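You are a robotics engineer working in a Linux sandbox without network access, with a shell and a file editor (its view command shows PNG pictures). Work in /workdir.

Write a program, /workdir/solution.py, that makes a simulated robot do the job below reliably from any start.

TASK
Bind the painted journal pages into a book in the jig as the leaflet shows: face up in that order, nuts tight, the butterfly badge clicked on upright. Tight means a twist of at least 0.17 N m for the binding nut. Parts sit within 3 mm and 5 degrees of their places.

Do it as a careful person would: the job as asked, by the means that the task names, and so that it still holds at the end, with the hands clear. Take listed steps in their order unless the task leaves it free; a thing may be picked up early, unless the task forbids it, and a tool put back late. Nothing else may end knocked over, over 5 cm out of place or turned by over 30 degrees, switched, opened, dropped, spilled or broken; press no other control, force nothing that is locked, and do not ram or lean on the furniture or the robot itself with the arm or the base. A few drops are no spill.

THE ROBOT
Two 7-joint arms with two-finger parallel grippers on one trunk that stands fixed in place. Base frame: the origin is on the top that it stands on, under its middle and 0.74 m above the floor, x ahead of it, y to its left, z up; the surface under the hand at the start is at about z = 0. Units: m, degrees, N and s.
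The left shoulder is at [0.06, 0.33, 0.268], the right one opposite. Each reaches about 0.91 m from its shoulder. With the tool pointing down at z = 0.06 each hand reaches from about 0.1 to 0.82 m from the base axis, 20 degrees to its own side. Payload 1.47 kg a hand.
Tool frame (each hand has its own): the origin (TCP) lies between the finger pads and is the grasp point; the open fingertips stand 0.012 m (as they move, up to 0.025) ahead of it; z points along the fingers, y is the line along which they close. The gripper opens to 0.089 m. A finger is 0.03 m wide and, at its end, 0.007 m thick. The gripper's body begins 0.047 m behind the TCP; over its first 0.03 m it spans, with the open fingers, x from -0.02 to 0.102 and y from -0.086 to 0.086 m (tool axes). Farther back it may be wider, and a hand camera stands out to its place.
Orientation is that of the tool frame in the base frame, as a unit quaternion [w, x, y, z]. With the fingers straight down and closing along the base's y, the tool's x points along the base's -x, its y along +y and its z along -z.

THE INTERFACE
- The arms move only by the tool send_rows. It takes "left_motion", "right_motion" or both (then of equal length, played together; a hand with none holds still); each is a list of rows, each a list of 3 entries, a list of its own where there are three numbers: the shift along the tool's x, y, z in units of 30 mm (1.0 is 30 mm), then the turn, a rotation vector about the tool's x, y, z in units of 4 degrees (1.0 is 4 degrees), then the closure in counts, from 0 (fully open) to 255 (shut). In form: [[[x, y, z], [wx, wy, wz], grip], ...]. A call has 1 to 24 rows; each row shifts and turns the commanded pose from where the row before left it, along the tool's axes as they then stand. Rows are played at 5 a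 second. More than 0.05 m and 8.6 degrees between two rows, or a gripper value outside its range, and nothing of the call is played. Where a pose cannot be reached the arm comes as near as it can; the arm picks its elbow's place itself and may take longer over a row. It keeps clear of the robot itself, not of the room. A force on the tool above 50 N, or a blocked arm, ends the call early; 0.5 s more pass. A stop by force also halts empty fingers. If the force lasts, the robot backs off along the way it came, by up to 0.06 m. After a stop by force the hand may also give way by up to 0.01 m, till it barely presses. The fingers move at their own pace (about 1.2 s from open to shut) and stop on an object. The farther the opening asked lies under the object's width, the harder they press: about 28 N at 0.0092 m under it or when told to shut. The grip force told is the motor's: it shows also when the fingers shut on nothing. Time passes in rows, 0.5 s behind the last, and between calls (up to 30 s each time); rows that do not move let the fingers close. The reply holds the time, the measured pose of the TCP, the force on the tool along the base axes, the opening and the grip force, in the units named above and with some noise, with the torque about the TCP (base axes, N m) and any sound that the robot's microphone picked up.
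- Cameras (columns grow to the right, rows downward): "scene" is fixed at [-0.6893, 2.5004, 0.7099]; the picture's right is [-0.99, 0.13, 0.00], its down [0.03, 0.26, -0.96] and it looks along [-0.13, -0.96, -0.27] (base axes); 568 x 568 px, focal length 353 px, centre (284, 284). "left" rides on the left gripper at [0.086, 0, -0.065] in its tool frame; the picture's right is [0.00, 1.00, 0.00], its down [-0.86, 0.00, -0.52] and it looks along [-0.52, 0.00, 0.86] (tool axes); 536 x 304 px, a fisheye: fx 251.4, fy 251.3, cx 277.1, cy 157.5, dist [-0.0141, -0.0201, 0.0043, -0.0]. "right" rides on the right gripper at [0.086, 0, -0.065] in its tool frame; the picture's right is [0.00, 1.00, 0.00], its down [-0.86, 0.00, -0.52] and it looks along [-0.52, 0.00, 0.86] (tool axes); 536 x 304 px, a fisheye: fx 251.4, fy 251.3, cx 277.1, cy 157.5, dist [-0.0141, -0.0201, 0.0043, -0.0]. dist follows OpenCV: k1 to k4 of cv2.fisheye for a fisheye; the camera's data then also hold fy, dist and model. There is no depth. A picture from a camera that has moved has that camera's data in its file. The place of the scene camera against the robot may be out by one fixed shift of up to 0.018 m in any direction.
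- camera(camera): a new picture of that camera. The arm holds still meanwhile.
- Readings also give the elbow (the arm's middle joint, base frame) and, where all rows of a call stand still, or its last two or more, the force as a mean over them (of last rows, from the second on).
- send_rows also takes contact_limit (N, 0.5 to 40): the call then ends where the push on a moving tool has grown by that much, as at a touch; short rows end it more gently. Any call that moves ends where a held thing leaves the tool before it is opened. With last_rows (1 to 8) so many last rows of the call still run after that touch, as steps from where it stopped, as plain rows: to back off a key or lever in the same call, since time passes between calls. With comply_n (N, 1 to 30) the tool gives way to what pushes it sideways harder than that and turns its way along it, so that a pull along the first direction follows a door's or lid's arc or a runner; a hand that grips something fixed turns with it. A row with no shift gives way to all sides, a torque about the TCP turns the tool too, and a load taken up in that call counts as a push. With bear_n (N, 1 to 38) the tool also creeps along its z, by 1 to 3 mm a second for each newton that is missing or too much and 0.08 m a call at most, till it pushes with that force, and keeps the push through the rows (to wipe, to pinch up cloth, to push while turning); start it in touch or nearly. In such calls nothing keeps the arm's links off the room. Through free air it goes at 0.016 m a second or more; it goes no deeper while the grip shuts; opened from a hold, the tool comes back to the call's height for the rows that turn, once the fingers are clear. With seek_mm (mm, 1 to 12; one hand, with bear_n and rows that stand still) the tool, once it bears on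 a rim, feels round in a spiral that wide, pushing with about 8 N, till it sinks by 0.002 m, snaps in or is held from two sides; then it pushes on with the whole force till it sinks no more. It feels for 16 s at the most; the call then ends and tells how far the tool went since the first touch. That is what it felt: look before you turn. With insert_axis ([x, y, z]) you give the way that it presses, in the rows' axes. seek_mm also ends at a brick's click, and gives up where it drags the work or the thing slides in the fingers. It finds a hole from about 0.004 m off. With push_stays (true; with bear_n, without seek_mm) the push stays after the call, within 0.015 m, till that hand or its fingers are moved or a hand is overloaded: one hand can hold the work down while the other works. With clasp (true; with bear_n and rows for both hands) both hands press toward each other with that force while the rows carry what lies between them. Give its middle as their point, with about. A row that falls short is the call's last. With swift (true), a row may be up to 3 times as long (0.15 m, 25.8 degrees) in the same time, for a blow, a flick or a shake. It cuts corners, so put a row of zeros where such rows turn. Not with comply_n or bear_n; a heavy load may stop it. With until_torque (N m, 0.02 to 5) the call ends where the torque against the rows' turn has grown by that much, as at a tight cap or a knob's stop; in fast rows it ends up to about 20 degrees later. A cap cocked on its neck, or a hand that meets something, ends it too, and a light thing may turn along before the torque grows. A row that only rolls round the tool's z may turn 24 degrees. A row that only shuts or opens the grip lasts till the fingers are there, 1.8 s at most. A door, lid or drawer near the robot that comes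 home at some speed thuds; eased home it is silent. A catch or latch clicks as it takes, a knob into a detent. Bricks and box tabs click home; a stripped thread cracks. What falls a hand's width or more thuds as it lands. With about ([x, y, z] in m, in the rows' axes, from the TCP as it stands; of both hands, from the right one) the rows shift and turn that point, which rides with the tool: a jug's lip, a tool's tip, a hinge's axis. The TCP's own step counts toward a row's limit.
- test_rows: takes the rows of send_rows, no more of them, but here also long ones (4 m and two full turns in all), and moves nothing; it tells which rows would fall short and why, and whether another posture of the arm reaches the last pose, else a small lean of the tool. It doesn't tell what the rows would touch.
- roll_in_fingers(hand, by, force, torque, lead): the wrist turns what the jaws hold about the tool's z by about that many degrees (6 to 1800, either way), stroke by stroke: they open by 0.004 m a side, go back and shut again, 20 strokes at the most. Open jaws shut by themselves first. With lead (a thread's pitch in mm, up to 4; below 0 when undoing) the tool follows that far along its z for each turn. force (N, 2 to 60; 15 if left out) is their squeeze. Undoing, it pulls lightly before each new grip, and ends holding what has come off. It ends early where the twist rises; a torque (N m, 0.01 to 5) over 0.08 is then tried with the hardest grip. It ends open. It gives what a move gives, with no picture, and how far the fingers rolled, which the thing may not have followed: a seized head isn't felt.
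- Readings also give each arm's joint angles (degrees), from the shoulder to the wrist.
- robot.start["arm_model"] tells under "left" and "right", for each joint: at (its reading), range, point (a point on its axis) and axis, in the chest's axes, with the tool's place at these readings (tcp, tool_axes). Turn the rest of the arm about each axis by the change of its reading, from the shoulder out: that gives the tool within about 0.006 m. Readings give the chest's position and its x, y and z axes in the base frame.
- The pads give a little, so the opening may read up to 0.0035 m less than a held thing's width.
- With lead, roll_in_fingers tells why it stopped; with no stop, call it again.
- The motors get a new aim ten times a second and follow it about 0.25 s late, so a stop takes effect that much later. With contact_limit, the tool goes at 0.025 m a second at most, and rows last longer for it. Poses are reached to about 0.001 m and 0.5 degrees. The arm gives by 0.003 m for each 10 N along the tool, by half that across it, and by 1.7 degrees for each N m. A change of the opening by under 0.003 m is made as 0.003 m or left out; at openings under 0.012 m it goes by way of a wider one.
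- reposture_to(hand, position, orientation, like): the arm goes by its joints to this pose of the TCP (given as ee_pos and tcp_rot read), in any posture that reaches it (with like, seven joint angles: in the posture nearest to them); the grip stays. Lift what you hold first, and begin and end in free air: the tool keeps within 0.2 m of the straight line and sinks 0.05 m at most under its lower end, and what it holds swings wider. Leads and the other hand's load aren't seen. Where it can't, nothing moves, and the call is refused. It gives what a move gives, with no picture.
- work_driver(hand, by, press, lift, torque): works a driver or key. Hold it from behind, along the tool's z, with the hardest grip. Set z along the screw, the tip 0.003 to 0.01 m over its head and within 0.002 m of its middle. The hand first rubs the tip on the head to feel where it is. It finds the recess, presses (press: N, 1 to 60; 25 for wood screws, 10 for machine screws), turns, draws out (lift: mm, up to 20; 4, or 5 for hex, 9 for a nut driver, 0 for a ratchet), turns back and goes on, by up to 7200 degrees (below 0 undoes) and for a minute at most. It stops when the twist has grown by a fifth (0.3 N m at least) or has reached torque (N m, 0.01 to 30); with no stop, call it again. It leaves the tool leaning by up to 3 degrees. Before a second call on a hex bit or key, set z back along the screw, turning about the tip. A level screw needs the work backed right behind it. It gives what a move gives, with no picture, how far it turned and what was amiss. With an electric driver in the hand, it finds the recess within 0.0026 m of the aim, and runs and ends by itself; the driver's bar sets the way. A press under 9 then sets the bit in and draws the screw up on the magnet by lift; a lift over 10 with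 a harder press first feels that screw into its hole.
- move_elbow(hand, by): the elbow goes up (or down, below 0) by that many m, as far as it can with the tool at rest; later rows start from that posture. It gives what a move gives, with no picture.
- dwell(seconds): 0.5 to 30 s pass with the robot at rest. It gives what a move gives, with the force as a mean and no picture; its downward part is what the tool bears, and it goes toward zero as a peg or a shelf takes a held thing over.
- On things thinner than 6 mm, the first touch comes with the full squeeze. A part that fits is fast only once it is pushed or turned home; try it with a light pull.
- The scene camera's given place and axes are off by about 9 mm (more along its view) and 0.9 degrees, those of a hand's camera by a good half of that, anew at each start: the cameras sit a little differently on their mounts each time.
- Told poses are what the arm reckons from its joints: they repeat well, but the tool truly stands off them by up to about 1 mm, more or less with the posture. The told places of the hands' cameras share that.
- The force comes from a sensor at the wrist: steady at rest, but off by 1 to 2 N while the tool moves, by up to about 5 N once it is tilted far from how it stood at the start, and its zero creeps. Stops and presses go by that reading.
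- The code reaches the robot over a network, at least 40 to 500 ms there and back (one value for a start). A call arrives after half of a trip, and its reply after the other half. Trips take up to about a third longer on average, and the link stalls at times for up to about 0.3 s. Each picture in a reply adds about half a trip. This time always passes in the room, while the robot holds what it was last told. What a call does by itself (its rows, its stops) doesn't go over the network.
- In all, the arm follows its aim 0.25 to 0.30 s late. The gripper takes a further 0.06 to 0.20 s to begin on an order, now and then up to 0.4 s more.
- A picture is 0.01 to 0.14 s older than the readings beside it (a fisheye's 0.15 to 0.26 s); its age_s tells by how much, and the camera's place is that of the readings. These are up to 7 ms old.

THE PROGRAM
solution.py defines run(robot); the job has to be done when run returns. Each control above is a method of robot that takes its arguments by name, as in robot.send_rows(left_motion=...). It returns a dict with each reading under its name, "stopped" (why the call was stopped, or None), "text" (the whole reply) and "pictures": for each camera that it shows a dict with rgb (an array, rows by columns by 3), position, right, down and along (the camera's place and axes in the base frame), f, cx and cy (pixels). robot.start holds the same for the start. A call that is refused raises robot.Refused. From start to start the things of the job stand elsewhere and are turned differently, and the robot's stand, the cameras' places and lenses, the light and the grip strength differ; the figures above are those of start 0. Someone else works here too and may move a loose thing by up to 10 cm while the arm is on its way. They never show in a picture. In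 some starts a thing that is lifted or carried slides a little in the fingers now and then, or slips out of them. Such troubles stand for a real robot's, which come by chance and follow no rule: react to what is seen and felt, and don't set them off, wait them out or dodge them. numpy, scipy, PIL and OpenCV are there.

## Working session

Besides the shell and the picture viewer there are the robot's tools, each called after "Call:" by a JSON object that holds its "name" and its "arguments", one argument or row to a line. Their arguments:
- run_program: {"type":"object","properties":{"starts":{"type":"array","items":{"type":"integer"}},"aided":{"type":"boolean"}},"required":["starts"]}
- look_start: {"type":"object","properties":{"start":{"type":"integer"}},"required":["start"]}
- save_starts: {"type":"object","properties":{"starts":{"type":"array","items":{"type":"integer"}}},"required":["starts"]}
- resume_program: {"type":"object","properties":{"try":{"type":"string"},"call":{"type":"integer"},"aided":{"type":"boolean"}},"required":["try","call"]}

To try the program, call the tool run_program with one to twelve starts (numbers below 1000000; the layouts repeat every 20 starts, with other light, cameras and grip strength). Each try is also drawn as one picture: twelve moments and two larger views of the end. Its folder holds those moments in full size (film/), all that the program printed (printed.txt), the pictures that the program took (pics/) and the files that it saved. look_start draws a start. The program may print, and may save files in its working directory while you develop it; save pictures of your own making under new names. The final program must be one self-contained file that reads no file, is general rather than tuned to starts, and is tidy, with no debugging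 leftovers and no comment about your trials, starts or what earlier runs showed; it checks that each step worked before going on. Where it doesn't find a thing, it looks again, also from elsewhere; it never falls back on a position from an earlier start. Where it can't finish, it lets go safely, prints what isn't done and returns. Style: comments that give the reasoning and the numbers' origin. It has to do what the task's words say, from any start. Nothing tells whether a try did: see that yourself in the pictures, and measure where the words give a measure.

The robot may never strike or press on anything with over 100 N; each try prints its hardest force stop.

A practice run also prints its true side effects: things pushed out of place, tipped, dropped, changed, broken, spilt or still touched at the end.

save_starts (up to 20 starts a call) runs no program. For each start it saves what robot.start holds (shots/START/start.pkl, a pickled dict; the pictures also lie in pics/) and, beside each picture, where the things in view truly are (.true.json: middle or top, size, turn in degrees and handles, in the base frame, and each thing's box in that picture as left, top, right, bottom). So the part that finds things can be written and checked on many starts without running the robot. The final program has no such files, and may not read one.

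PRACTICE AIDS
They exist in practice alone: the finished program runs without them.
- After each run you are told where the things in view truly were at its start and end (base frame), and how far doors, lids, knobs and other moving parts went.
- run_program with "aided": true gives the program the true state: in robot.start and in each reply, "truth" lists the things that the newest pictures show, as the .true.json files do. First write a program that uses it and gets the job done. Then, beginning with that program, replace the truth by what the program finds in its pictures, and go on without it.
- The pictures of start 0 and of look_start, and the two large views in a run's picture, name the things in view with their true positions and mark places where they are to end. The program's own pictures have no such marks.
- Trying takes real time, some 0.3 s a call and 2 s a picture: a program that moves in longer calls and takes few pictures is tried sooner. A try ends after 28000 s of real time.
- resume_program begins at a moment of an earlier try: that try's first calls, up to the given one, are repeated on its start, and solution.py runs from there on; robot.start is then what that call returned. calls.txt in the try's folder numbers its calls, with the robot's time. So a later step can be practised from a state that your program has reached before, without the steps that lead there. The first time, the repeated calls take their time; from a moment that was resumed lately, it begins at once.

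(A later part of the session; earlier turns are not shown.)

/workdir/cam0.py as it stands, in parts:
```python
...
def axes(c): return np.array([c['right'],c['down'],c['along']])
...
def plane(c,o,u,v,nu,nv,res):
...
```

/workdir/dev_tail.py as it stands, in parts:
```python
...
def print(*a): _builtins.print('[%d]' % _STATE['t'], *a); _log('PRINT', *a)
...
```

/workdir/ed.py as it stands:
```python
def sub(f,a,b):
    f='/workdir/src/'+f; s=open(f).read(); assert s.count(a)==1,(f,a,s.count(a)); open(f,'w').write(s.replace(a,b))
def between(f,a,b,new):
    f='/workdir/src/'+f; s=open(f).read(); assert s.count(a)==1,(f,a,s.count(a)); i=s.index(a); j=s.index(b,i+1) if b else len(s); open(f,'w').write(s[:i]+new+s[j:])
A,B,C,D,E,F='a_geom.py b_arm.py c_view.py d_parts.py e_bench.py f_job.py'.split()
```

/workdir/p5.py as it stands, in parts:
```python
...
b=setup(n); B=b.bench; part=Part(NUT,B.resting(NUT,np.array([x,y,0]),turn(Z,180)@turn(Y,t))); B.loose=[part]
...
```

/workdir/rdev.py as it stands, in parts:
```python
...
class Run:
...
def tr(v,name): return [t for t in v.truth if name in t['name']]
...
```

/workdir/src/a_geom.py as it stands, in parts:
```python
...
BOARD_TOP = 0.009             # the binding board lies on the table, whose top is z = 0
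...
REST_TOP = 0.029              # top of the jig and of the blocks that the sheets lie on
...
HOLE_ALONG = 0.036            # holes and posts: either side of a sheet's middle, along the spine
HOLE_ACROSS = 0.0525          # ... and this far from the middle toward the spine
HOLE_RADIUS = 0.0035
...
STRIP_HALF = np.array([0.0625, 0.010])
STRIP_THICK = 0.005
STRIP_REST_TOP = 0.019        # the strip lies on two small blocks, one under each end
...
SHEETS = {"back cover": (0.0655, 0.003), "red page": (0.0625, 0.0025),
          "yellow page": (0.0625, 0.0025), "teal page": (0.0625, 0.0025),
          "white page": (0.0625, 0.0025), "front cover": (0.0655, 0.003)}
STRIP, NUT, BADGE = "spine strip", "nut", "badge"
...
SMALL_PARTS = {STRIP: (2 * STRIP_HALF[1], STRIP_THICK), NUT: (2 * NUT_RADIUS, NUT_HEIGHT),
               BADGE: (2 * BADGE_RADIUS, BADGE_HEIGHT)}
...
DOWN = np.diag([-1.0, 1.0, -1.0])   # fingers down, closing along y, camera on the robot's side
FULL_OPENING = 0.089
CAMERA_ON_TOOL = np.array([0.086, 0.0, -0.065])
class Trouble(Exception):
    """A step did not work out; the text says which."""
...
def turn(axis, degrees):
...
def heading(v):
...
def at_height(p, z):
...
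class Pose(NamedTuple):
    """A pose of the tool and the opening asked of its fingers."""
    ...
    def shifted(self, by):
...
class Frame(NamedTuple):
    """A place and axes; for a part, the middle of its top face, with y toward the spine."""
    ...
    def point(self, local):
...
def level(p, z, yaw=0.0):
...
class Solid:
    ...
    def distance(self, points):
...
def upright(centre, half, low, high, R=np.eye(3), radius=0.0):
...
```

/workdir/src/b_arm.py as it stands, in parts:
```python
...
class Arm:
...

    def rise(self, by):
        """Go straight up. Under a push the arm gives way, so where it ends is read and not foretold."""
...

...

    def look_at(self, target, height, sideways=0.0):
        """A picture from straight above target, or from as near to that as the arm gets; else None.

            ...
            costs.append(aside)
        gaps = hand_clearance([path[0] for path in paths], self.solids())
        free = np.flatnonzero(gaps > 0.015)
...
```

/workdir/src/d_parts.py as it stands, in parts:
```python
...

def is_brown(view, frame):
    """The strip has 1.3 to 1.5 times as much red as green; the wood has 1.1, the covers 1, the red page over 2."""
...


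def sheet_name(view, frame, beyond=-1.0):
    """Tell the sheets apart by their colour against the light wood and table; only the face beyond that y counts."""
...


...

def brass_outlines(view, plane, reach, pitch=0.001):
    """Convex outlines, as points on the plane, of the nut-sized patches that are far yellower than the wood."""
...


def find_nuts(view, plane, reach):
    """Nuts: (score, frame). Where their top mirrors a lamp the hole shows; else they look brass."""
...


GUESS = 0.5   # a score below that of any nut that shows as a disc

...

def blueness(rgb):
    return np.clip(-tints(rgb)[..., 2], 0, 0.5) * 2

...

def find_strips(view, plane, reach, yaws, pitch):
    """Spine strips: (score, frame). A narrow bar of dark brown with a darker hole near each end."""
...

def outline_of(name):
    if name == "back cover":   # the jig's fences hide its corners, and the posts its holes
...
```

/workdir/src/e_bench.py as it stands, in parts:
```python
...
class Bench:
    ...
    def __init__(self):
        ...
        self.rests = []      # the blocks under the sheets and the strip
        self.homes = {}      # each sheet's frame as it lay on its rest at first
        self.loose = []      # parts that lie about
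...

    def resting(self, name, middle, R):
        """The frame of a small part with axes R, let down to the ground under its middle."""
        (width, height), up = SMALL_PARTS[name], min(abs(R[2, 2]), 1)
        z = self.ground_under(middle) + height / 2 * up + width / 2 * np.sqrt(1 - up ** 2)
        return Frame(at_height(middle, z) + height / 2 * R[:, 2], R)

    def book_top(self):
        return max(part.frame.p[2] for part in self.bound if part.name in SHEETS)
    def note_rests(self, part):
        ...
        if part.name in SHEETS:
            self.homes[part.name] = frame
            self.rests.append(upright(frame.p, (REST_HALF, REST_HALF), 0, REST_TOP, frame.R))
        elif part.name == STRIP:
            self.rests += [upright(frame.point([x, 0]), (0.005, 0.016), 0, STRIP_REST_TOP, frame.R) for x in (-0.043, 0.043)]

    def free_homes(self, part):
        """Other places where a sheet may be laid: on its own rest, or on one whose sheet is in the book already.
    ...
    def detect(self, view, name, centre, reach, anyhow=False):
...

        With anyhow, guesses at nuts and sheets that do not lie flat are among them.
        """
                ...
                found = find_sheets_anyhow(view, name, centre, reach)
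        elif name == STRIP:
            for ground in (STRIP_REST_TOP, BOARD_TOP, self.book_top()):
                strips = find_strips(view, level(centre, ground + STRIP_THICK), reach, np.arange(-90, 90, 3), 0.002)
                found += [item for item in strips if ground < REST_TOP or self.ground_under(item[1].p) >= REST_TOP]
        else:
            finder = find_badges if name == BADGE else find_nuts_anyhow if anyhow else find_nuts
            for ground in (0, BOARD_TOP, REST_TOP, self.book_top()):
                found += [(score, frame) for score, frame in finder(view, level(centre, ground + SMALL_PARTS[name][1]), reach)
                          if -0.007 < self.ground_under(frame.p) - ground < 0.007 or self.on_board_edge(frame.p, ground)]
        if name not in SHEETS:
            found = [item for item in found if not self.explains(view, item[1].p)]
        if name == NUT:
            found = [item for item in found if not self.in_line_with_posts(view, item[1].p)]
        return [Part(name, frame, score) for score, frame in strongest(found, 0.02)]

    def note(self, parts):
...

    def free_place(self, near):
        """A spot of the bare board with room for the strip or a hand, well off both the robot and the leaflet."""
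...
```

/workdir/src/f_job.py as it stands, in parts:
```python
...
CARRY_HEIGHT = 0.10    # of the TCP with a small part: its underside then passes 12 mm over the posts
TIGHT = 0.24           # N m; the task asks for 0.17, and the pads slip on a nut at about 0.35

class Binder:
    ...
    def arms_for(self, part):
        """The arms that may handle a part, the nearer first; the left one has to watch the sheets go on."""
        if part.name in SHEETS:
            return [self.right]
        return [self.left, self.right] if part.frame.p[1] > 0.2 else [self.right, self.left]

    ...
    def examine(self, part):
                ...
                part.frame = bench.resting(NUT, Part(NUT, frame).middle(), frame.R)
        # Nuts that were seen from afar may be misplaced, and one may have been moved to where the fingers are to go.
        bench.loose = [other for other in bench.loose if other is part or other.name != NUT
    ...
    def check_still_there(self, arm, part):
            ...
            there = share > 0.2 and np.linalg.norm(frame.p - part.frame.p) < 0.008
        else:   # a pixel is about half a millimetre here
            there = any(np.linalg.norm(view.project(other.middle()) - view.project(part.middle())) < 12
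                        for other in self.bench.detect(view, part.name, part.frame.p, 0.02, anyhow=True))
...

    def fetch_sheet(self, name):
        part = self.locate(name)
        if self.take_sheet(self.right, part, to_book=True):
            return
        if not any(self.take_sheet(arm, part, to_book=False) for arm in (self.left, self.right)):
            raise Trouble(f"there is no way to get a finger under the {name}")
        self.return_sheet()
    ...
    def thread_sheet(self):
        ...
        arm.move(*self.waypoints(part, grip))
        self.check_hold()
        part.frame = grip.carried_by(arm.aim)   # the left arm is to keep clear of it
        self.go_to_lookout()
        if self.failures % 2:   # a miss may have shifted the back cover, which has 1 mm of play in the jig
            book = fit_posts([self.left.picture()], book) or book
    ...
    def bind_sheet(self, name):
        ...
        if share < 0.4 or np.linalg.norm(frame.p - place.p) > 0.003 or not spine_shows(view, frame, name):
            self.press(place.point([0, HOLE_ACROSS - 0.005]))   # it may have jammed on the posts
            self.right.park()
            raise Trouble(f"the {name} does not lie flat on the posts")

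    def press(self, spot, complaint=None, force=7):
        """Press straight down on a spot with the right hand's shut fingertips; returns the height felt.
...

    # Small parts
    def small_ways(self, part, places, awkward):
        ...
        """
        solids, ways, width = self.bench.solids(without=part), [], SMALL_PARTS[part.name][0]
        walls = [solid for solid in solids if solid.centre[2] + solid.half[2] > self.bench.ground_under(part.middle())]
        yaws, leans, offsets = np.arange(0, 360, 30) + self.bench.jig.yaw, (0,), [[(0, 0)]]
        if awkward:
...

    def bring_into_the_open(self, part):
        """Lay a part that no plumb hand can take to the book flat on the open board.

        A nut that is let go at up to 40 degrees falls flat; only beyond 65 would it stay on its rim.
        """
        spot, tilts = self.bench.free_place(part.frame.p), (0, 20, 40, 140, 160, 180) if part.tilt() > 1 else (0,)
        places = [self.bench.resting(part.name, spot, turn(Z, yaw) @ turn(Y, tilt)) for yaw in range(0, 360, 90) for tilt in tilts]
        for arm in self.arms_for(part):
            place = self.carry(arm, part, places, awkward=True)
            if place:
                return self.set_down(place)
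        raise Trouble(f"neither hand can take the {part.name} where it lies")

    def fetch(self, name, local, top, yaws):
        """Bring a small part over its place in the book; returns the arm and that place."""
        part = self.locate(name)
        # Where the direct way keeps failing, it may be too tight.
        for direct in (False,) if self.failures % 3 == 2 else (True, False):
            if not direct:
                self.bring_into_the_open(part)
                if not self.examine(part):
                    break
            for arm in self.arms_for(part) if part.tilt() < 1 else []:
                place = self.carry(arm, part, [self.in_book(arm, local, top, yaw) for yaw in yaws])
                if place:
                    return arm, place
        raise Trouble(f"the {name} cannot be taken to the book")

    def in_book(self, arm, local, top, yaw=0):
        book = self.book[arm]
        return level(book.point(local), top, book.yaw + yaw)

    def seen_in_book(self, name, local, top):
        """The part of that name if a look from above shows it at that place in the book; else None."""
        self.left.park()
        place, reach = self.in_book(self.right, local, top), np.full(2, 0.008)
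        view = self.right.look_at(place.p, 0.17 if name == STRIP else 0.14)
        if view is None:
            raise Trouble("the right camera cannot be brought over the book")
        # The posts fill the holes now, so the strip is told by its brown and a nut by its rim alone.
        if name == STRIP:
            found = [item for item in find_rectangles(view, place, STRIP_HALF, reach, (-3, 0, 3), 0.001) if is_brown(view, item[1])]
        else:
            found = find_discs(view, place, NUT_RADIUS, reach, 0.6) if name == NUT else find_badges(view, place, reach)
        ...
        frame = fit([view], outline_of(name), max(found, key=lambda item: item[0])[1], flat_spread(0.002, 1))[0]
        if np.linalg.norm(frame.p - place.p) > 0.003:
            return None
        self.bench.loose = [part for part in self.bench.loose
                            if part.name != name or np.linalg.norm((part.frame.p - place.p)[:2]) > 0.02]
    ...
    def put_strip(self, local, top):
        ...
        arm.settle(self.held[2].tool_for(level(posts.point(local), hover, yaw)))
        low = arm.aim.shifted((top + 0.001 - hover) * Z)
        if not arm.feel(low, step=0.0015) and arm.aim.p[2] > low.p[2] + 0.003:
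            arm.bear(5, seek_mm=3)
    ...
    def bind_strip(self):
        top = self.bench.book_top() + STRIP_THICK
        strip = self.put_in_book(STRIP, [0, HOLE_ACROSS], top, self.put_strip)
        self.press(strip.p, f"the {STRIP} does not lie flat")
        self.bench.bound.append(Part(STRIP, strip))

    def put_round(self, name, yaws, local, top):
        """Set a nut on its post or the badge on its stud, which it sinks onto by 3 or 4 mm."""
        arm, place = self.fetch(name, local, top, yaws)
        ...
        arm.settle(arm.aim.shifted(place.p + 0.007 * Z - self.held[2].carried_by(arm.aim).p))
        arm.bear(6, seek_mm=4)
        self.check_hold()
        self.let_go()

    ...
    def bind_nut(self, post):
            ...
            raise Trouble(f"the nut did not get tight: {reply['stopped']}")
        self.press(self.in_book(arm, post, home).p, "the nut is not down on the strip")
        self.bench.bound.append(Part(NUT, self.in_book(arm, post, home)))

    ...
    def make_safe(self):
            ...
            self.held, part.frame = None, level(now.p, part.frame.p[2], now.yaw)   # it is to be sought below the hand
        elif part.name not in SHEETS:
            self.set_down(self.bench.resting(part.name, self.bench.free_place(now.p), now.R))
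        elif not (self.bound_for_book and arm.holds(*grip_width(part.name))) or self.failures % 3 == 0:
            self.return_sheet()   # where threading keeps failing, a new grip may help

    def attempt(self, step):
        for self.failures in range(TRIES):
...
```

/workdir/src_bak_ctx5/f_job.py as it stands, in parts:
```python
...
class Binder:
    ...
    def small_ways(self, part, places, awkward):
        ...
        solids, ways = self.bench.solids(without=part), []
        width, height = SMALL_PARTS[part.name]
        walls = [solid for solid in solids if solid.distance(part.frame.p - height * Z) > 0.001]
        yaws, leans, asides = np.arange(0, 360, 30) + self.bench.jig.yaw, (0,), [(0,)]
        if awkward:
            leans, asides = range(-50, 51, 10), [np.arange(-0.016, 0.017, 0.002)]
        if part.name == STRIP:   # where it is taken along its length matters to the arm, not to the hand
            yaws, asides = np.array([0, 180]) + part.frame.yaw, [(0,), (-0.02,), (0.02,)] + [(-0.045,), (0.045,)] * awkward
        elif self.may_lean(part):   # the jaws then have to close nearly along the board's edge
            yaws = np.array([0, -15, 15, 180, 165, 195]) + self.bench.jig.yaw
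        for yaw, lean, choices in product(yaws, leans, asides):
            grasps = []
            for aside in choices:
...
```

Call:
{"name": "run_program", "arguments": {
  "starts": [100,104],
  "aided": true
}}

```text
start 100: the program ran to its end; ended at 217 s after 150 calls; force stops 0; side effects: none; picture: runs/034_start100/film.png
truly, at the start (base frame, m): red painted page middle [0.253, -0.405, 0.03], turned -86.0 degrees; yellow butterfly page middle [0.409, 0.265, 0.03], turned -93.0 degrees; teal painted page middle [0.253, 0.265, 0.03], turned -88.0 degrees; white intention page middle [0.409, 0.11, 0.03], turned -95.0 degrees; front cover middle [0.409, -0.405, 0.033], turned -87.0 degrees; spine strip middle [0.266, -0.24, 0.022], turned -90.0 degrees; binding nut middle [0.219, 0.174, 0.015], turned -76.0 degrees; binding nut middle [0.273, 0.188, 0.015], turned -111.0 degrees; butterfly badge middle [0.395, 0.022, 0.015], turned -145.0 degrees; back cover middle [0.286, -0.07, 0.044], turned -90.0 degrees; binding leaflet middle [0.598, -0.07, 0.133], turned -90.0 degrees; binding board middle [0.331, -0.07, 0.018], turned -90.0 degrees
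truly, at the end (base frame, m): red painted page middle [0.253, -0.405, 0.03], turned -86.0 degrees; yellow butterfly page middle [0.409, 0.265, 0.03], turned -93.0 degrees; teal painted page middle [0.253, 0.265, 0.03], turned -88.0 degrees; white intention page middle [0.409, 0.11, 0.03], turned -95.0 degrees; front cover middle [0.409, -0.405, 0.033], turned -87.0 degrees; spine strip middle [0.409, -0.26, 0.012], turned -90.0 degrees; binding nut middle [0.219, 0.174, 0.015], turned -76.0 degrees; binding nut middle [0.273, 0.188, 0.015], turned -111.0 degrees; butterfly badge middle [0.395, 0.022, 0.015], turned -145.0 degrees; yellow brush cloth middle [0.311, 0.477, 0.021], its own corners [[0.232, 0.393, 0.004], [0.315, 0.458, 0.001], [0.359, 0.563, 0.001], [0.201, 0.465, 0.001]], 23% lying open; small blue canvas middle [0.591, -0.58, 0.009], turned -86.0 degrees
[131] done: find
[164] ['spine  [0.407, -0.26, 0.012] y-90.0 t0 z[0.009, 0.014]']
[178] drag (0, 0.02, 0) 4 [-0.4, -1.6, 3.4] 0.0383 0.0384 ['spine  [0.407, -0.242, 0.012] y-90.0 t0 z[0.009, 0.014]']
[192] drag (0, -0.02, 0) 7 [0.1, 2.7, 6.2] 0.0384 0.0384 ['spine  [0.409, -0.26, 0.012] y-90.0 t0 z[0.009, 0.014]']
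[210]   the spine strip no longer shows where it was
[210] NOT done: exp

start 104: the program ran to its end; ended at 225 s after 150 calls; force stops 0; side effects: none; picture: runs/034_start104/film.png
truly, at the start (base frame, m): red painted page middle [0.253, -0.355, 0.03], turned -86.0 degrees; yellow butterfly page middle [0.409, 0.315, 0.03], turned -93.0 degrees; teal painted page middle [0.253, 0.315, 0.03], turned -88.0 degrees; white intention page middle [0.409, 0.16, 0.03], turned -95.0 degrees; front cover middle [0.409, -0.355, 0.033], turned -87.0 degrees; spine strip middle [0.266, -0.19, 0.022], turned -90.0 degrees; binding nut middle [0.269, 0.133, 0.015], turned -150.0 degrees; binding nut middle [0.17, 0.291, 0.011], turned 131.0 degrees; butterfly badge middle [0.396, -0.051, 0.015], turned 42.0 degrees; back cover middle [0.286, -0.02, 0.044], turned -90.0 degrees; binding board middle [0.331, -0.02, 0.018], turned -90.0 degrees; binding leaflet middle [0.598, -0.02, 0.133], turned -90.0 degrees
truly, at the end (base frame, m): red painted page middle [0.253, -0.355, 0.03], turned -86.0 degrees; yellow butterfly page middle [0.409, 0.315, 0.03], turned -93.0 degrees; teal painted page middle [0.253, 0.315, 0.03], turned -88.0 degrees; white intention page middle [0.409, 0.16, 0.03], turned -95.0 degrees; front cover middle [0.409, -0.355, 0.033], turned -87.0 degrees; spine strip middle [0.408, -0.209, 0.012], turned -90.0 degrees; binding nut middle [0.269, 0.133, 0.015], turned -150.0 degrees; binding nut middle [0.17, 0.291, 0.011], turned 131.0 degrees; butterfly badge middle [0.396, -0.051, 0.015], turned 42.0 degrees; yellow brush cloth middle [0.311, 0.527, 0.021], its own corners [[0.232, 0.443, 0.004], [0.315, 0.508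, 0.001], [0.359, 0.613, 0.001], [0.201, 0.515, 0.001]], 23% lying open; small blue canvas middle [0.591, -0.53, 0.009], turned -86.0 degrees; small green canvas middle [0.591, 0.47, 0.009], turned -176.0 degrees
[135] done: find
[170] ['spine  [0.405, -0.209, 0.012] y-90.0 t0 z[0.009, 0.014]']
[184] drag (0, 0.02, 0) 4 [-0.7, -3.0, 6.8] 0.0384 0.0383 ['spine  [0.407, -0.191, 0.012] y-90.0 t0 z[0.009, 0.014]']
[201] drag (0, -0.02, 0) 7 [-0.2, 2.4, 5.7] 0.0382 0.0382 ['spine  [0.408, -0.209, 0.012] y-90.0 t0 z[0.009, 0.014]']
[219]   the spine strip no longer shows where it was
[219] NOT done: exp
```

```bash
cd /workdir && python3 - <<'E'
from ed import *
# --- vision
between(D,"def is_brown(view, frame):","def sheet_name(",'''def brown(colour):
    """Which tints are the strip's: it is redder than the covers, and less yellow for its red than any wood."""
    red, yellow = colour[..., 1], colour[..., 2]
    return (red > 0.11) & (red < 0.45) & (red - 0.6 * yellow > 0.025)


def is_brown(view, frame):
    face = patch(view, frame, np.array(list(product(np.linspace(-0.025, 0.025, 11), (-0.004, 0, 0.004)))))
    return len(face) > 10 and bool(brown(tints(np.median(face, 0))))


''')
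between(D,"def brass_outlines(","def find_nuts(",'''def silhouettes(view, name, plane, reach, pitch=0.001):
    """Convex outlines, as points on the plane, of the patches with a nut's or the strip's colour and size."""
    shortest, longest = (0.018, 0.04) if name == NUT else (0.09, 0.17)   # with room for perspective
    rgb, free, grid = view.flat(plane, np.asarray(reach) + 0.6 * longest, pitch)
    if not free.any():
        return []
    if name == NUT:   # brass is far yellower than the wood
        yellow = tints(rgb)[..., 2]
        mask = np.uint8(free & (yellow > max(np.percentile(yellow[free], 75), 0.25) + 0.28))
    else:   # thin brown lines are the red page's edge, or grain
        mask = np.uint8(free & brown(cv2.GaussianBlur(tints(rgb), (0, 0), 0.0007 / pitch)))
        mask = cv2.morphologyEx(mask, cv2.MORPH_OPEN, np.ones((round(0.003 / pitch) | 1,) * 2, np.uint8))
    gap = round(0.006 / pitch) | 1   # a highlight may cut the patch in two
    mask = cv2.morphologyEx(mask, cv2.MORPH_CLOSE, np.ones((gap, gap), np.uint8))
    outlines = []
    for line in cv2.findContours(mask, cv2.RETR_EXTERNAL, cv2.CHAIN_APPROX_SIMPLE)[0]:
        hull = cv2.convexHull(line)[:, 0]
        width, length = pitch * np.sort(cv2.minAreaRect(hull)[1])
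        if shortest < length < longest and width < 0.033 and cv2.contourArea(hull) * pitch ** 2 > 0.0002:
            outlines.append(plane.point(grid[hull[:, 1], hull[:, 0]]))
    return outlines


''')
between(D,"GUESS = 0.5","def blueness(",'''GUESS = 0.5   # a score below that of any part that shows with the outline it has when it lies flat


def guess_by_colour(view, name, plane, reach):
    """Nuts or strips that may lie aslant or stand on edge: (score, frame), with x along their length."""
    found = []
    for line in silhouettes(view, name, plane, reach):
        corners = cv2.boxPoints(cv2.minAreaRect(np.float32(line[:, :2])))
        longer = max(np.diff(corners, axis=0), key=np.linalg.norm)
        found.append((GUESS, level(corners.mean(0), plane.p[2] + SMALL_PARTS[name][1] / 2, heading(longer))))
    return found


def extent(name, ways):
    """How far a small part reaches from its middle along unit vectors that are given in its own axes."""
    width, height = SMALL_PARTS[name]
    across = np.abs(ways[..., :2]) @ STRIP_HALF if name == STRIP else width / 2 * np.hypot(ways[..., 0], ways[..., 1])
    return across + height / 2 * np.abs(ways[..., 2])


def silhouette_pose(views, name, near):
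    """The frame of a nut or strip that lies anyhow, by its silhouettes in two views; None if they do not fit.

    Each tangent of a silhouette gives a plane through the camera that touches the part. For given
    axes, that is linear in the part's middle; so all axes are tried. A nut's y comes out level.
    """
    normals, offsets = [], []
    for view in views:
        outlines = silhouettes(view, name, near, (0.015, 0.015), 0.0005)
        if not outlines:
            return None
        outline, camera = min(outlines, key=lambda points: np.linalg.norm(points.mean(0) - near.p)), view.camera().p
        for way in circle(1, count=24).normals @ near.R[:, :2].T:
            normal = np.cross(np.cross(Z, way), camera - outline[np.argmax(outline @ way)])
            normals.append(normal / np.linalg.norm(normal))
            offsets.append(normals[-1] @ camera)
    angles = (range(0, 360, 5), range(0, 91, 5), [0]) if name == NUT else (range(-10, 11), range(-40, 41, 2), range(-80, 91, 10))
    turns = near.R @ Rotation.from_euler("ZYX", list(product(*angles)), degrees=True).as_matrix()
    wanted = np.array(offsets) - extent(name, np.array(normals) @ turns)
    # The fourth unknown is by how much the blur widens the silhouettes.
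    system = np.column_stack([normals, np.ones(len(normals))])
    middles, misfits = np.linalg.lstsq(system, wanted.T, rcond=None)[:2]
    best = np.argmin(misfits)
    if np.sqrt(misfits[best] / len(normals)) > (0.0007 if name == NUT else 0.002):
        return None
    return Frame(middles[:3, best] + SMALL_PARTS[name][1] / 2 * turns[best][:, 2], turns[best])


''')
between(D,"def find_strips(","def outline_of(",'''def find_strips(view, plane, reach, yaws=range(-90, 90, 3), pitch=0.002):
    """Spine strips that lie flat: (score, frame). On its blocks, the holes of a strip show dark."""
    return [(score + max(0, min(hole_darkness(view, frame, (x, 0), HOLE_RADIUS) for x in (-HOLE_ALONG, HOLE_ALONG))), frame)
            for score, frame in find_rectangles(view, plane, STRIP_HALF, reach, yaws, pitch, 0.55) if is_brown(view, frame)]


''')
# --- bench
between(E,"    def resting(self, name, middle, R):","    def book_top(",'''    def resting(self, name, middle, R):
        """The frame of a small part with axes R, let down to the ground under its middle."""
        z = self.ground_under(middle) + extent(name, R[2])
        return Frame(at_height(middle, z) + SMALL_PARTS[name][1] / 2 * R[:, 2], R)

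''')
sub(E,'''        if part.name in SHEETS:
            self.homes[part.name] = frame
''','''        self.homes[part.name] = frame
        if part.name in SHEETS:
''')
sub(E,"# each sheet's frame as it lay on its rest at first","# each part's frame as it lay at first")
between(E,"        elif name == STRIP:\n            for ground","        if name not in SHEETS:\n            found = [item","""        elif name == STRIP:
            for ground in (STRIP_REST_TOP, BOARD_TOP, self.book_top()):
                found += [item for item in find_strips(view, level(centre, ground + STRIP_THICK), reach)
                          if (ground < REST_TOP) == (self.ground_under(item[1].p) < REST_TOP)]
            if anyhow and not found:
                found = guess_by_colour(view, name, level(centre, REST_TOP), reach)
        else:
            height = SMALL_PARTS[name][1]
            for ground in (0, BOARD_TOP, REST_TOP, self.book_top()):
                seen = (find_nuts if name == NUT else find_badges)(view, level(centre, ground + height), reach)
                if anyhow and name == NUT:
                    seen += guess_by_colour(view, name, level(centre, ground + height / 2), reach)
                found += [(score, frame) for score, frame in seen
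                          if -0.007 < self.ground_under(frame.p) - ground < 0.007 or self.on_board_edge(frame.p, ground)]
""")
sub(E,"guesses at nuts and sheets that do not lie flat","guesses at parts that do not lie flat")
sub(E,'''    def free_place(self, near):''','''    def in_the_way(self, part):
        """Whether a nut or the badge lies before the fore edge, where the knuckle dips as a sheet is let go."""
        room = upright(self.jig.point([0, -0.13]), (0.035, 0.03), 0, REST_TOP, self.jig.R)
        return part.name in (NUT, BADGE) and room.distance(part.middle()) < SMALL_PARTS[part.name][0] / 2

    def walls_round(self, part):
        """The things that stand higher than the ground under a small part."""
        ground = part.middle()[2] - extent(part.name, part.frame.R[2])
        return [solid for solid in self.solids(without=part) if solid.centre[2] + solid.half[2] > ground + 0.003]

    def way_out(self, part):
        """The level direction across the strip in which it has more room."""
        across = turn(Z, part.frame.yaw) @ Y
        line = part.middle() + np.outer(np.linspace(-0.06, 0.06, 13), part.frame.R[:, 0])
        return max((across, -across), key=lambda way: sum(clearance(line + far * way, 0, self.walls_round(part)) for far in (0.015, 0.03)))

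    def free_place(self, near):''')
between(E,"    width, height = SMALL_PARTS[part.name]\n    R = turn(Z, yaw) @ turn(Y, lean) @ DOWN",None,'''    width, height = SMALL_PARTS[part.name]
    R = turn(Z, yaw) @ turn(Y, lean) @ DOWN
    # The tips' lower corner ends a little above the underside of a part that lies flat.
    rise = min(0.002, height / 4) - height / 2 + 0.015 * abs(R[2, 0]) + higher
    offset = turn(Z, yaw) @ [aside, 0, rise]
    if part.name == STRIP:   # if it lies aslant, the tips have to get down to its lower long edge
        offset = offset + Z * (part.frame.R[2, 0] * (offset @ part.frame.R[:, 0]) - abs(part.frame.R[2, 1]) * width / 2)
    elif abs(offset @ R[:, 0]) > 0.013 or offset @ R[:, 2] < 0.0003:
        return None
    return Pose(part.middle() + offset - tip_reach(width) * R[:, 2], R, width + 0.016)
''')
# --- arm
between(B,"    def look_at(self, target, height, sideways=0.0):","        gaps = hand_clearance([path[0]",'''    def look_at(self, target, height, toward=None):
        """A picture from straight above target, or from as near to that as the arm gets; else None.

        The camera is tilted 31 degrees toward the fingers; leaning the hand back by 20 brings what
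        lies under the camera from the picture's edge to near its middle. With toward, the camera
        stands 9 cm off in about that direction, and the target shows beside the fingers.
        """
        paths, costs = [], []
        for yaw, (aside, tilt) in product(range(0, 360, 30), ((0, 20), (0.5, 0), (1.0, -15))):
            R = turn(Z, yaw) @ turn(Y, tilt) @ DOWN
            agrees = 0 if toward is None else R[:, 1] @ toward + 1e-9
            camera = target + turn(Z, yaw) @ [-aside * height, 0.09 * np.sign(agrees), height]
            paths.append([Pose(camera - R @ CAMERA_ON_TOOL, R, FULL_OPENING)])
            costs.append(aside - abs(agrees))
''')
E
grep -n "def examine" -B12 -A3 src/f_job.py | head -5
```

```text
107-        if part.name in SHEETS:
108-            return [self.right]
109-        return [self.left, self.right] if part.frame.p[1] > 0.2 else [self.right, self.left]
110-
111-    def look_at(self, part, sideways=0.0):
```

```bash
cd /workdir && python3 - <<'E'
from ed import *
between(E,"    width, height = SMALL_PARTS[part.name]\n    R = turn(Z, yaw) @ turn(Y, lean) @ DOWN",None,'''    (width, height), axes = SMALL_PARTS[part.name], turn(Z, yaw)
    # The tips' lower corner ends a little above the underside of a part that lies flat.
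    rise = min(0.002, height / 4) - height / 2 + 0.015 * abs(np.sin(np.radians(lean))) + higher
    if part.name == STRIP:   # the hand goes with its slope, and down to its lower long edge
        length = part.frame.R[:, 0]
        axes = axes @ turn(Y, -np.degrees(np.arctan(length[2] / (length @ axes[:, 0]))))
        rise -= abs(part.frame.R[2, 1]) * width / 2
    R, offset = axes @ turn(Y, lean) @ DOWN, axes @ [aside, 0, rise]
    if part.name != STRIP and (abs(offset @ R[:, 0]) > 0.013 or offset @ R[:, 2] < 0.0003):
        return None
    return Pose(part.middle() + offset - tip_reach(width) * R[:, 2], R, width + 0.016)
''')
between(F,"    def look_at(self, part, sideways=0.0):","        # Nuts that were seen from afar",'''    def look_at(self, part, toward=None):
        for arm in self.arms_for(part):
            arm.other.park()
            view = arm.look_at(part.frame.p, 0.2 if part.name in SHEETS else 0.16, toward)
            if view:
                return view
        raise Trouble(f"no camera can be brought over the {part.name}")

    def look_aslant(self, part):
        """A second view that tells heights: from where the jig hides nothing, and across the strip."""
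        away = (part.frame.p - self.bench.jig.p) * [1, 1, 0]
        return self.look_at(part, self.bench.way_out(part) if part.name == STRIP else away / (np.linalg.norm(away) + 1e-9))

    def examine(self, part):
        """Look at a part from right above and note just how it lies; returns whether it is there.

        It is sought far enough around to be found after a move of 10 cm.
        """
        bench = self.bench
        for _ in range(3):
            aimed, view = part.frame.p, self.look_at(part)
            seen = bench.detect(view, part.name, aimed, 0.12, anyhow=True)
            if not seen:
                return False
            # Of two nuts, the nearer one is meant.
            best = max(seen, key=lambda other: other.score - 15 * (part.name == NUT) * np.linalg.norm((other.frame.p - aimed)[:2]))
            part.frame = best.frame
            if np.linalg.norm((part.frame.p - aimed)[:2]) < 0.03:
                break
        if part.name in (NUT, BADGE):
            part.frame = bench.resting(part.name, part.frame.p, np.eye(3))
        part.frame, share, _ = fit([view], outline_of(part.name), part.frame, flat_spread(0.003, 2))
        if part.name == BADGE:
            part.frame = butterfly_heading(view, part.frame)
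        elif part.name == NUT:
            if share < 0.7:   # its outline is not round: it may lean on an edge or stand on its rim
                frame = silhouette_pose([view, self.look_aslant(part)], NUT, level(part.middle(), part.middle()[2]))
                if frame is None and best.score <= GUESS:
                    return False
                if frame is not None and Part(NUT, frame).tilt() > 12:
                    part.frame = bench.resting(NUT, Part(NUT, frame).middle(), frame.R)
        elif share < 0.6 or np.linalg.norm(part.frame.p - bench.homes.get(part.name, part.frame).p) > 0.005:
            views = [view, self.look_aslant(part)]   # it is off its rest, and may be tilted
            if part.name == STRIP:
                frame = strip_pose(views, best.frame, (0, BOARD_TOP, STRIP_REST_TOP, bench.book_top()))
            else:
                guesses = strongest([(best.score, best.frame), *find_sheets_anyhow(view, part.name, aimed, np.full(2, 0.12))], 0.025)
                frame = sheet_pose(views, part.name, [frame for _, frame in guesses[:4]])
            if frame is None:
                return False
            part.frame = frame
''')
sub(D,"def blueness(rgb):",'''def strip_pose(views, near, grounds):
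    """The same for the strip. If it lies flat at one of those heights, its edges tell its place more exactly."""
    frame = silhouette_pose(views, STRIP, near)
    if frame is None or abs(frame.R[2, 0]) > 0.06 or abs(frame.R[2, 1]) > 0.4:
        return frame
    starts = [level(frame.p, ground + STRIP_THICK, frame.yaw) for ground in grounds if abs(ground + STRIP_THICK - frame.p[2]) < 0.005]
    flat = [fit(views, outline_of(STRIP), start, flat_spread(0.003, 2)) for start in starts]
    return next((better for better, share, _ in flat if share > 0.55), frame)


def blueness(rgb):''')
sub(F,'''        else:   # a pixel is about half a millimetre here
''','''        elif part.name == STRIP:
            there = is_brown(view, part.frame)
        else:   # a pixel is about half a millimetre here
''')
sub(F,'''    def fetch_sheet(self, name):
        part = self.locate(name)
''','''    def fetch_sheet(self, name):
        for other in filter(self.bench.in_the_way, list(self.bench.loose)) if self.failures < 2 else []:
            if self.examine(other) and self.bench.in_the_way(other):
                self.bring_into_the_open(other)
        part = self.locate(name)
''')
sub(F,'''            self.press(place.point([0, HOLE_ACROSS - 0.005]))   # it may have jammed on the posts
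            self.right.park()
''','''            self.press(place.point([0, HOLE_ACROSS - 0.005]), strokes=JIGGLE)
            self.right.park()
''')
between(F,"    def press(self, spot, complaint=None, force=7):","    # Small parts",'''    def press(self, spot, force=7, strokes=(), yaws=range(0, 360, 45)):
        """Press straight down on a spot with the right hand's shut fingertips; returns the height felt.

        Pressing more lightly, the tips then go through the strokes. They grip better than wood does,
        and so they drag a part along.
        """
        arm = self.right
        self.left.park()
        touches = [Pose(spot + tip_reach(0) * Z, turn(Z, yaw) @ DOWN) for yaw in yaws]
        index = arm.begin([[touch.shifted(0.04 * Z), touch, *map(touch.shifted, strokes)] for touch in touches])
        if index is None:
            raise Trouble("the right hand cannot be brought over the book")
        arm.set_opening(0)
        arm.move(touches[index].shifted(0.02 * Z))
        arm.feel(touches[index].shifted(0.008 * Z), step=0.005)
        arm.bear_till_at_rest(force)
        if len(strokes):
            arm.play(arm.line(list(map(arm.aim.shifted, strokes)), 0.002), bear_n=5)
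            arm.resync()
            arm.bear_till_at_rest(force)
        height = arm.measured().p[2] - tip_reach(0)
        arm.rise(0.04)
        return height

''')
sub(B,'''    def rise(self, by):''','''    def bear_till_at_rest(self, force):
        for _ in range(5):
            before = self.measured().p[2]
            self.bear(force, rows=10)
            if before - self.measured().p[2] < 0.001:
                return

    def rise(self, by):''')
sub(F,'''TIGHT = 0.24 ''','''# A sheet or the strip may catch where the posts' thread ends. Drawn against the posts and back, to
# and fro, its holes pass over their middle and it drops.
JIGGLE = 0.0025 * np.array([Y, -Y, Y, 0 * Y, X, -X, X, 0 * X])
TIGHT = 0.24 ''')
sub(F,'''        solids, ways, width = self.bench.solids(without=part), [], SMALL_PARTS[part.name][0]
        walls = [solid for solid in solids if solid.centre[2] + solid.half[2] > self.bench.ground_under(part.middle())]
''','''        solids, walls = self.bench.solids(without=part), self.bench.walls_round(part)
        ways, width = [], SMALL_PARTS[part.name][0]
''')
between(F,"    def bring_into_the_open(self, part):","    def in_book(self",'''    def bring_into_the_open(self, part):
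        """Lay a part that no plumb hand can take to the book flat on the open board.

        A nut that is let go at up to 40 degrees falls flat; only beyond 65 would it stay on its rim.
        """
        spot, on_edge = self.bench.free_place(part.frame.p), part.name == STRIP and abs(part.frame.R[2, 1]) > 0.7
        if part.name == STRIP:   # the hand cannot take out a slant across its width
            turns = [turn(X, np.degrees(np.arcsin(part.frame.R[2, 1])))]
        else:
            turns = [turn(Y, tilt) for tilt in ((0, 20, 40, 140, 160, 180) if part.tilt() > 1 else (0,))]
        places = [self.bench.resting(part.name, spot, turn(Z, yaw) @ R) for yaw in range(0, 360, 90) for R in turns]
        for arm in [] if on_edge else self.arms_for(part):
            place = self.carry(arm, part, places, awkward=True)
            if place:
                return self.set_down(place)
        if part.name != STRIP:
            raise Trouble(f"neither hand can take the {part.name} where it lies")
        self.drag_strip(part)

    def drag_strip(self, part):
        """Draw the strip away from what it lies against; if it stands on edge, that topples it."""
        way, yaws = self.bench.way_out(part), part.frame.yaw + np.array([0, 180])
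        top = part.middle() + extent(STRIP, part.frame.R[2]) * Z
        # The tips are 13 mm thick, so they still bear on it if they are set off by half of that.
        spots = [top + aside * way for aside in (0, 0.003, 0.006)]
        gaps = hand_clearance([Pose(spot + tip_reach(0) * Z, turn(Z, yaws[0]) @ DOWN) for spot in spots], self.bench.walls_round(part))
        self.press(spots[np.argmax(np.minimum(gaps, 0.002))], strokes=[0.03 * way], yaws=yaws)
        part.frame = level(part.frame.p + 0.03 * way, part.frame.p[2], part.frame.yaw)

    def fetch(self, name, local, top, yaws):
        """Bring a small part over its place in the book; returns the arm and that place."""
        part = self.locate(name)
        for moves in range(4):
            # Where the direct way keeps failing, it may be too tight.
            if part.tilt() < 1 and (moves or self.failures % 3 != 2):
                for arm in self.arms_for(part):
                    place = self.carry(arm, part, [self.in_book(arm, local, top, yaw) for yaw in yaws])
                    if place:
                        return arm, place
            self.bring_into_the_open(part)
            if not self.examine(part):
                break
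        raise Trouble(f"the {name} cannot be taken to the book")

''')
sub(F,"        if np.linalg.norm(frame.p - place.p) > 0.003:\n            return None\n        self.bench.loose","        if np.linalg.norm(frame.p - place.p) > 0.005:   # a part that sits a little high seems shifted\n            return None\n        self.bench.loose")
sub(F,"""            found = [item for item in find_rectangles(view, place, STRIP_HALF, reach, (-3, 0, 3), 0.001) if is_brown(view, item[1])]
""","""            found = find_strips(view, place, reach, (-3, 0, 3), 0.001)
""")
sub(F,"""        # The posts fill the holes now, so the strip is told by its brown and a nut by its rim alone.
""","""        # A post fills a nut's hole now, so it is told by its rim alone.
""")
sub(F,"""        low = arm.aim.shifted((top + 0.001 - hover) * Z)
""","""        self.check_hold()
        low = arm.aim.shifted((top + 0.001 - hover) * Z)
""")
sub(F,"""        strip = self.put_in_book(STRIP, [0, HOLE_ACROSS], top, self.put_strip)
        self.press(strip.p, f"the {STRIP} does not lie flat")
        self.bench.bound.append(Part(STRIP, strip))
""","""        self.put_in_book(STRIP, [0, HOLE_ACROSS], top, self.put_strip)
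        place = self.in_book(self.right, [0, HOLE_ACROSS], top)
        if all(self.press(place.p, strokes=strokes) > top + 0.002 for strokes in ((), JIGGLE)):
            raise Trouble(f"the {STRIP} does not lie flat")
        self.bench.bound.append(Part(STRIP, place))
""")
sub(F,"""        arm.bear(6, seek_mm=4)
        self.check_hold()
""","""        self.check_hold()
        arm.bear(6, seek_mm=4)
        self.check_hold()
""")
sub(F,"""        self.press(self.in_book(arm, post, home).p, "the nut is not down on the strip")
""","""        if self.press(self.in_book(arm, post, home).p) > home + 0.002:
            raise Trouble("the nut is not down on the strip")
""")
sub(F,"""        elif part.name not in SHEETS:
            self.set_down(self.bench.resting(part.name, self.bench.free_place(now.p), now.R))
        elif not (self.bound_for_book and arm.holds(*grip_width(part.name))) or self.failures % 3 == 0:
            self.return_sheet()   # where threading keeps failing, a new grip may help
""","""        elif part.name not in SHEETS:
            self.set_down(self.bench.resting(part.name, self.bench.free_place(now.p), now.R))
        elif not (self.bound_for_book and arm.holds(*grip_width(part.name))) or self.failures % 3 == 0:
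            arm.other.park()
            self.return_sheet()   # where threading keeps failing, a new grip may help
""")
E
cat > r21.py <<'E'
# replay strip finding on all recorded pictures
import sys,glob
args=sys.argv[1:]; sys.argv=['x']
exec(open('/workdir/rdev.py').read())
for d in sorted(sum([glob.glob(f'runs/{a}/data.pkl') for a in args],[])):
    r,s=int(d[5:8]),int(d.split('start')[1].split('/')[0]); R=Run(r,s); o=''
    first=[k for k,e in enumerate(R.pics) if e['bench']['loose']][0]
    for k,e in enumerate(R.pics):
        v=R.view(k); t=tr(v,'strip'); B=R.b.bench
        if not t: continue
        c=np.array(t[0]['centre'])
        if k<8:
            R.view(first); v=View(e['pic'],R.arms[e['hand']]) if 0 else v
            P=B.detect(v,STRIP,v.camera().p,(0.22,.3))
        elif len(B.bound)>=6 and np.linalg.norm((v.camera().p-c)[:2])<.11 and ('look_at' in e['who'] or 'seen_in' in e['who']): P=B.detect(v,STRIP,c,.12,anyhow=True)
        else: continue
        o+=' %d:'%k+','.join('%.2f/%d'%(p.score,1000*np.linalg.norm((p.frame.p-c)[:2])) for p in P)
    print(r,s,o[:400],flush=True)
E
(python3 r21.py "033_start16*" > o0.txt & python3 r21.py "033_start17*" "034*" > o1.txt; wait); cat o0.txt o1.txt
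```

```text
33 160  0: 1: 2: 3: 4:1.34/1,0.63/103,0.58/23 5:1.12/1,0.58/22 6:1.24/4,0.59/24,0.57/23 7:1.25/1,0.66/22,0.63/21 55:0.96/2,0.58/22,0.56/21 58:0.78/0,0.71/26,0.59/20 62:1.04/0 66:0.64/31,0.64/4 70: 71:0.58/4
33 162  0:0.60/1 1: 2:0.65/7 3: 4:1.14/1 5:1.06/1,0.57/27 6:1.03/0,0.58/22 7:0.91/0 72:0.85/0 75:0.75/0,0.68/28,0.65/20 79:0.92/2 81:0.81/0,0.71/33 83:0.57/0 86:0.66/4 90:0.71/6,0.62/22 91:0.72/6
33 164  0:0.58/0 1: 2:0.62/1 3: 4:1.25/0,0.57/22 5:1.02/0,0.58/28,0.56/20 6:0.83/1 7:0.99/1,0.56/26,0.55/21 49:0.93/2,0.57/24 52:0.74/2,0.63/28,0.61/24 53:0.58/9 57:1.01/2 64:0.65/10,0.61/32,0.59/10 68: 69:
33 165  0: 1: 2:0.85/1 3: 4:0.56/167 5:1.10/1,0.63/23 6:1.26/0,0.59/22,0.58/23 7:1.17/1,0.65/26,0.63/20 53:0.86/0 56:0.91/0,0.71/25,0.68/20 57:0.78/2,0.69/20 60:0.92/2,0.70/18 64:0.77/0,0.66/32 68:0.72/2,0.60/36 69:0.72/2,0.60/36
33 166  0: 1: 2: 3: 4:1.37/1,0.65/23,0.60/22 5:1.03/1 6:1.17/5,0.60/23,0.56/21 7:1.23/1,0.64/25,0.61/20 47:1.01/0,0.63/25,0.58/22 50:0.81/2,0.68/28,0.67/24 53:0.76/2 59:0.71/2 66:0.84/0,0.65/31 70:0.73/2,0.57/36 71:0.73/2,0.66/22
33 167  0: 1: 2: 3: 4:0.58/6,0.57/28 5: 6:1.55/2,0.63/22,0.56/23 7:1.09/5,0.65/24,0.60/24 58:1.08/0,0.56/30 61:1.04/2,0.67/26,0.65/19 62:1.05/2,0.67/26,0.64/19 63:0.98/2,0.69/25,0.66/26 64:1.08/2,0.68/26,0.67/25 73:0.87/2,0.70/25,0.67/26 75:1.09/2,0.70/26,0.69/25 76:1.15/2,0.67/26,0.66/26 85:0.99/2,0.73/20,0.71/24 87:0.91/2,0.55/20 90:0.74/0 91:0.81/0 92:0.75/0 93:0.83/2,0.58/25,0.57/24 102:0.78/2,0.57/2
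33 169  0: 1: 2: 3: 4: 5:0.56/164 6:1.39/1,0.61/23,0.58/19 7:1.41/1,0.68/26,0.64/20 48:0.86/0,0.60/19,0.57/25 58:1.00/0,0.59/25,0.57/23 61:0.83/2,0.67/25,0.65/26 62:0.69/0 65:1.14/0,0.56/28 71:0.75/0,0.68/32 75:0.70/2,0.60/19 76:0.69/2,0.59/34
33 171  0: 1: 2: 3: 4:1.19/3,0.57/102,0.56/24 5:1.11/0,0.60/22,0.57/20 6:1.41/2,0.66/23,0.59/22 7:1.20/6,0.67/24,0.61/22 52:0.97/0,0.58/28 55:0.87/2,0.58/20,0.56/30 56:0.70/29,0.68/8 57: 60:1.10/0 62:0.73/6,0.67/33 65:0.75/0,0.65/31 68:0.73/6,0.67/20 73:0.70/0,0.62/22 74:0.72/6
33 173  0: 1: 2: 3: 4:1.30/1,0.63/104,0.58/22 5:1.07/1,0.57/21 6:1.29/2,0.63/25,0.59/23 7:1.10/1,0.63/21,0.60/22 52:0.96/0,0.58/26 55:0.78/2,0.66/26,0.65/26 59:0.90/4,0.63/24 63:0.63/31,0.60/4 67: 68:
33 176  0:0.61/3 1: 2:0.64/0 3: 4:1.17/1,0.62/23 5:1.14/0,0.60/22,0.57/23 6:1.15/0,0.62/22 7:1.14/1,0.64/25,0.63/21 52:1.00/0,0.56/24 55:0.50/1 82:0.50/1 92:0.50/5 94:0.50/1 103:0.50/0 113:0.50/0 123:0.50/1
33 178  0: 1: 2: 3: 4: 5: 6:1.50/1,0.58/23 7:1.17/1,0.59/23,0.58/18 51:0.94/2,0.58/20,0.56/26 61:1.05/2,0.58/22,0.56/18 64:0.76/4,0.57/24 68:0.73/1,0.61/57,0.58/82 72: 75:0.86/2,0.61/32 79: 80:0.57/4
33 179  0:0.67/3 1: 2:0.66/0 3: 4:1.04/1,0.58/23,0.55/173 5:1.11/1,0.65/22,0.63/22 6:0.88/1 7:1.29/1,0.64/21,0.62/20 51:0.98/0,0.57/22 54:0.89/2,0.68/28,0.65/26 57:0.72/16,0.60/28,0.60/22 60:1.11/0,0.66/24 67:0.81/0,0.65/31 71:0.67/2,0.58/33 72:0.56/8
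34 100  0: 1: 2: 3: 4:1.15/1 5:0.96/0 6:1.07/1,0.58/24 7:1.03/1,0.61/25,0.57/26
34 104  0:0.71/17,0.57/4 1: 2:0.79/1 3: 4:1.02/1,0.58/24 5:1.22/1,0.64/22,0.60/23 6:1.06/1,0.61/22 7:1.18/1,0.65/20,0.62/23
```

```bash
cd /workdir && python3 - <<'E'
from ed import *
sub(E,"""            if anyhow and not found:
                found = guess_by_colour(view, name, level(centre, REST_TOP), reach)
""","""            if anyhow and all(score < 0.7 for score, _ in found):   # a piece of the strip scores up to that
                found = guess_by_colour(view, name, level(centre, REST_TOP), reach) or found
""")
E
cat > r22.py <<'E'
import sys
args=sys.argv[1:]; sys.argv=['x']
exec(open('/workdir/rdev.py').read())
for a in args:
    r,s,k,k2=map(int,a.split(':')); R=Run(r,s); v2=R.view(k2); v=R.view(k); t=tr(v,'strip')[0]; B=R.b.bench
    P=B.detect(v,STRIP,np.array(t['centre']),.12,anyhow=True)
    if not P: print(a,'none'); continue
    t0=time.time(); F=silhouette_pose([v,v2],STRIP,P[0].frame); t1=time.time()-t0; G=strip_pose([v,v2],P[0].frame,(0,BOARD_TOP,STRIP_REST_TOP,B.book_top()))
    f=lambda F: F and '%s %s'%(Part(STRIP,F).middle(),Rotation.from_matrix(F.R).as_euler('ZYX',True).round(0))
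    print(a,'%.2f'%P[0].score,f(F),f(G),'| T',t['centre'],t['yaw'],t['tilt'],t['foot_top_z'],'base',(v2.camera().p-v.camera().p).round(2),'%.1fs'%t1)
    if G:
        p=Part(STRIP,G); B.loose=[x for x in B.loose if x.name!=STRIP]+[p]; print('   way out',B.way_out(p))
E
python3 r22.py 33:176:92:60 33:176:55:60 33:176:94:69 33:167:103:92 33:167:92:98 33:167:73:64 33:167:58:7
```

```text
33:176:92:60 0.50 [ 0.2766 -0.0976  0.0225] [  0.   2. -80.] [ 0.2766 -0.0976  0.0225] [  0.   2. -80.] | T [0.275, -0.099, 0.019] -49.0 90 [0.009, 0.029] base [-0.06 -0.13  0.13] 0.1s
   way out [-0. -1. -0.]
33:176:55:60 0.50 [ 0.2762 -0.0984  0.0247] [-0.  0. 90.] [ 0.2762 -0.0984  0.0247] [-0.  0. 90.] | T [0.275, -0.099, 0.019] -49.0 90 [0.009, 0.029] base [-0.06 -0.17  0.13] 0.1s
   way out [-0.0087 -1.     -0.    ]
33:176:94:69 0.50 [ 0.2766 -0.1003  0.0177] [ 0.  2. 80.] [ 0.2766 -0.1003  0.0177] [ 0.  2. 80.] | T [0.275, -0.099, 0.019] -49.0 90 [0.009, 0.029] base [-0.01  0.06  0.13] 0.1s
   way out [-0. -1. -0.]
33:167:103:92 0.78 [ 0.2345 -0.0222  0.0156] [-1. -6.  0.] [ 0.2345 -0.0222  0.0156] [-1. -6.  0.] | T [0.237, -0.022, 0.012] -90.0 0 [0.009, 0.014] base [-0.01 -0.04  0.04] 0.1s
   way out [0.0175 0.9998 0.    ]
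33:167:92:98 0.75 None None | T [0.237, -0.022, 0.012] -90.0 0 [0.009, 0.014] base [ 0.04 -0.07  0.11] 0.1s
33:167:73:64 0.87 [ 0.2364 -0.0683  0.0471] [ 0. -4.  0.] [ 0.2364 -0.0683  0.0471] [ 0. -4.  0.] | T [0.237, -0.068, 0.051] -90.0 0 [0.049, 0.054] base [ 0.   -0.    0.01] 0.1s
   way out [0. 1. 0.]
33:167:58:7 1.08 [ 0.2169 -0.2895  0.02  ] [  0.   0. -10.] [ 0.2169 -0.2896  0.0215] [0. 0. 0.] | T [0.216, -0.29, 0.022] -90.0 0 [0.019, 0.024] base [ 0.09 -0.15  0.13] 0.1s
   way out [ 0.0006 -1.     -0.    ]
```

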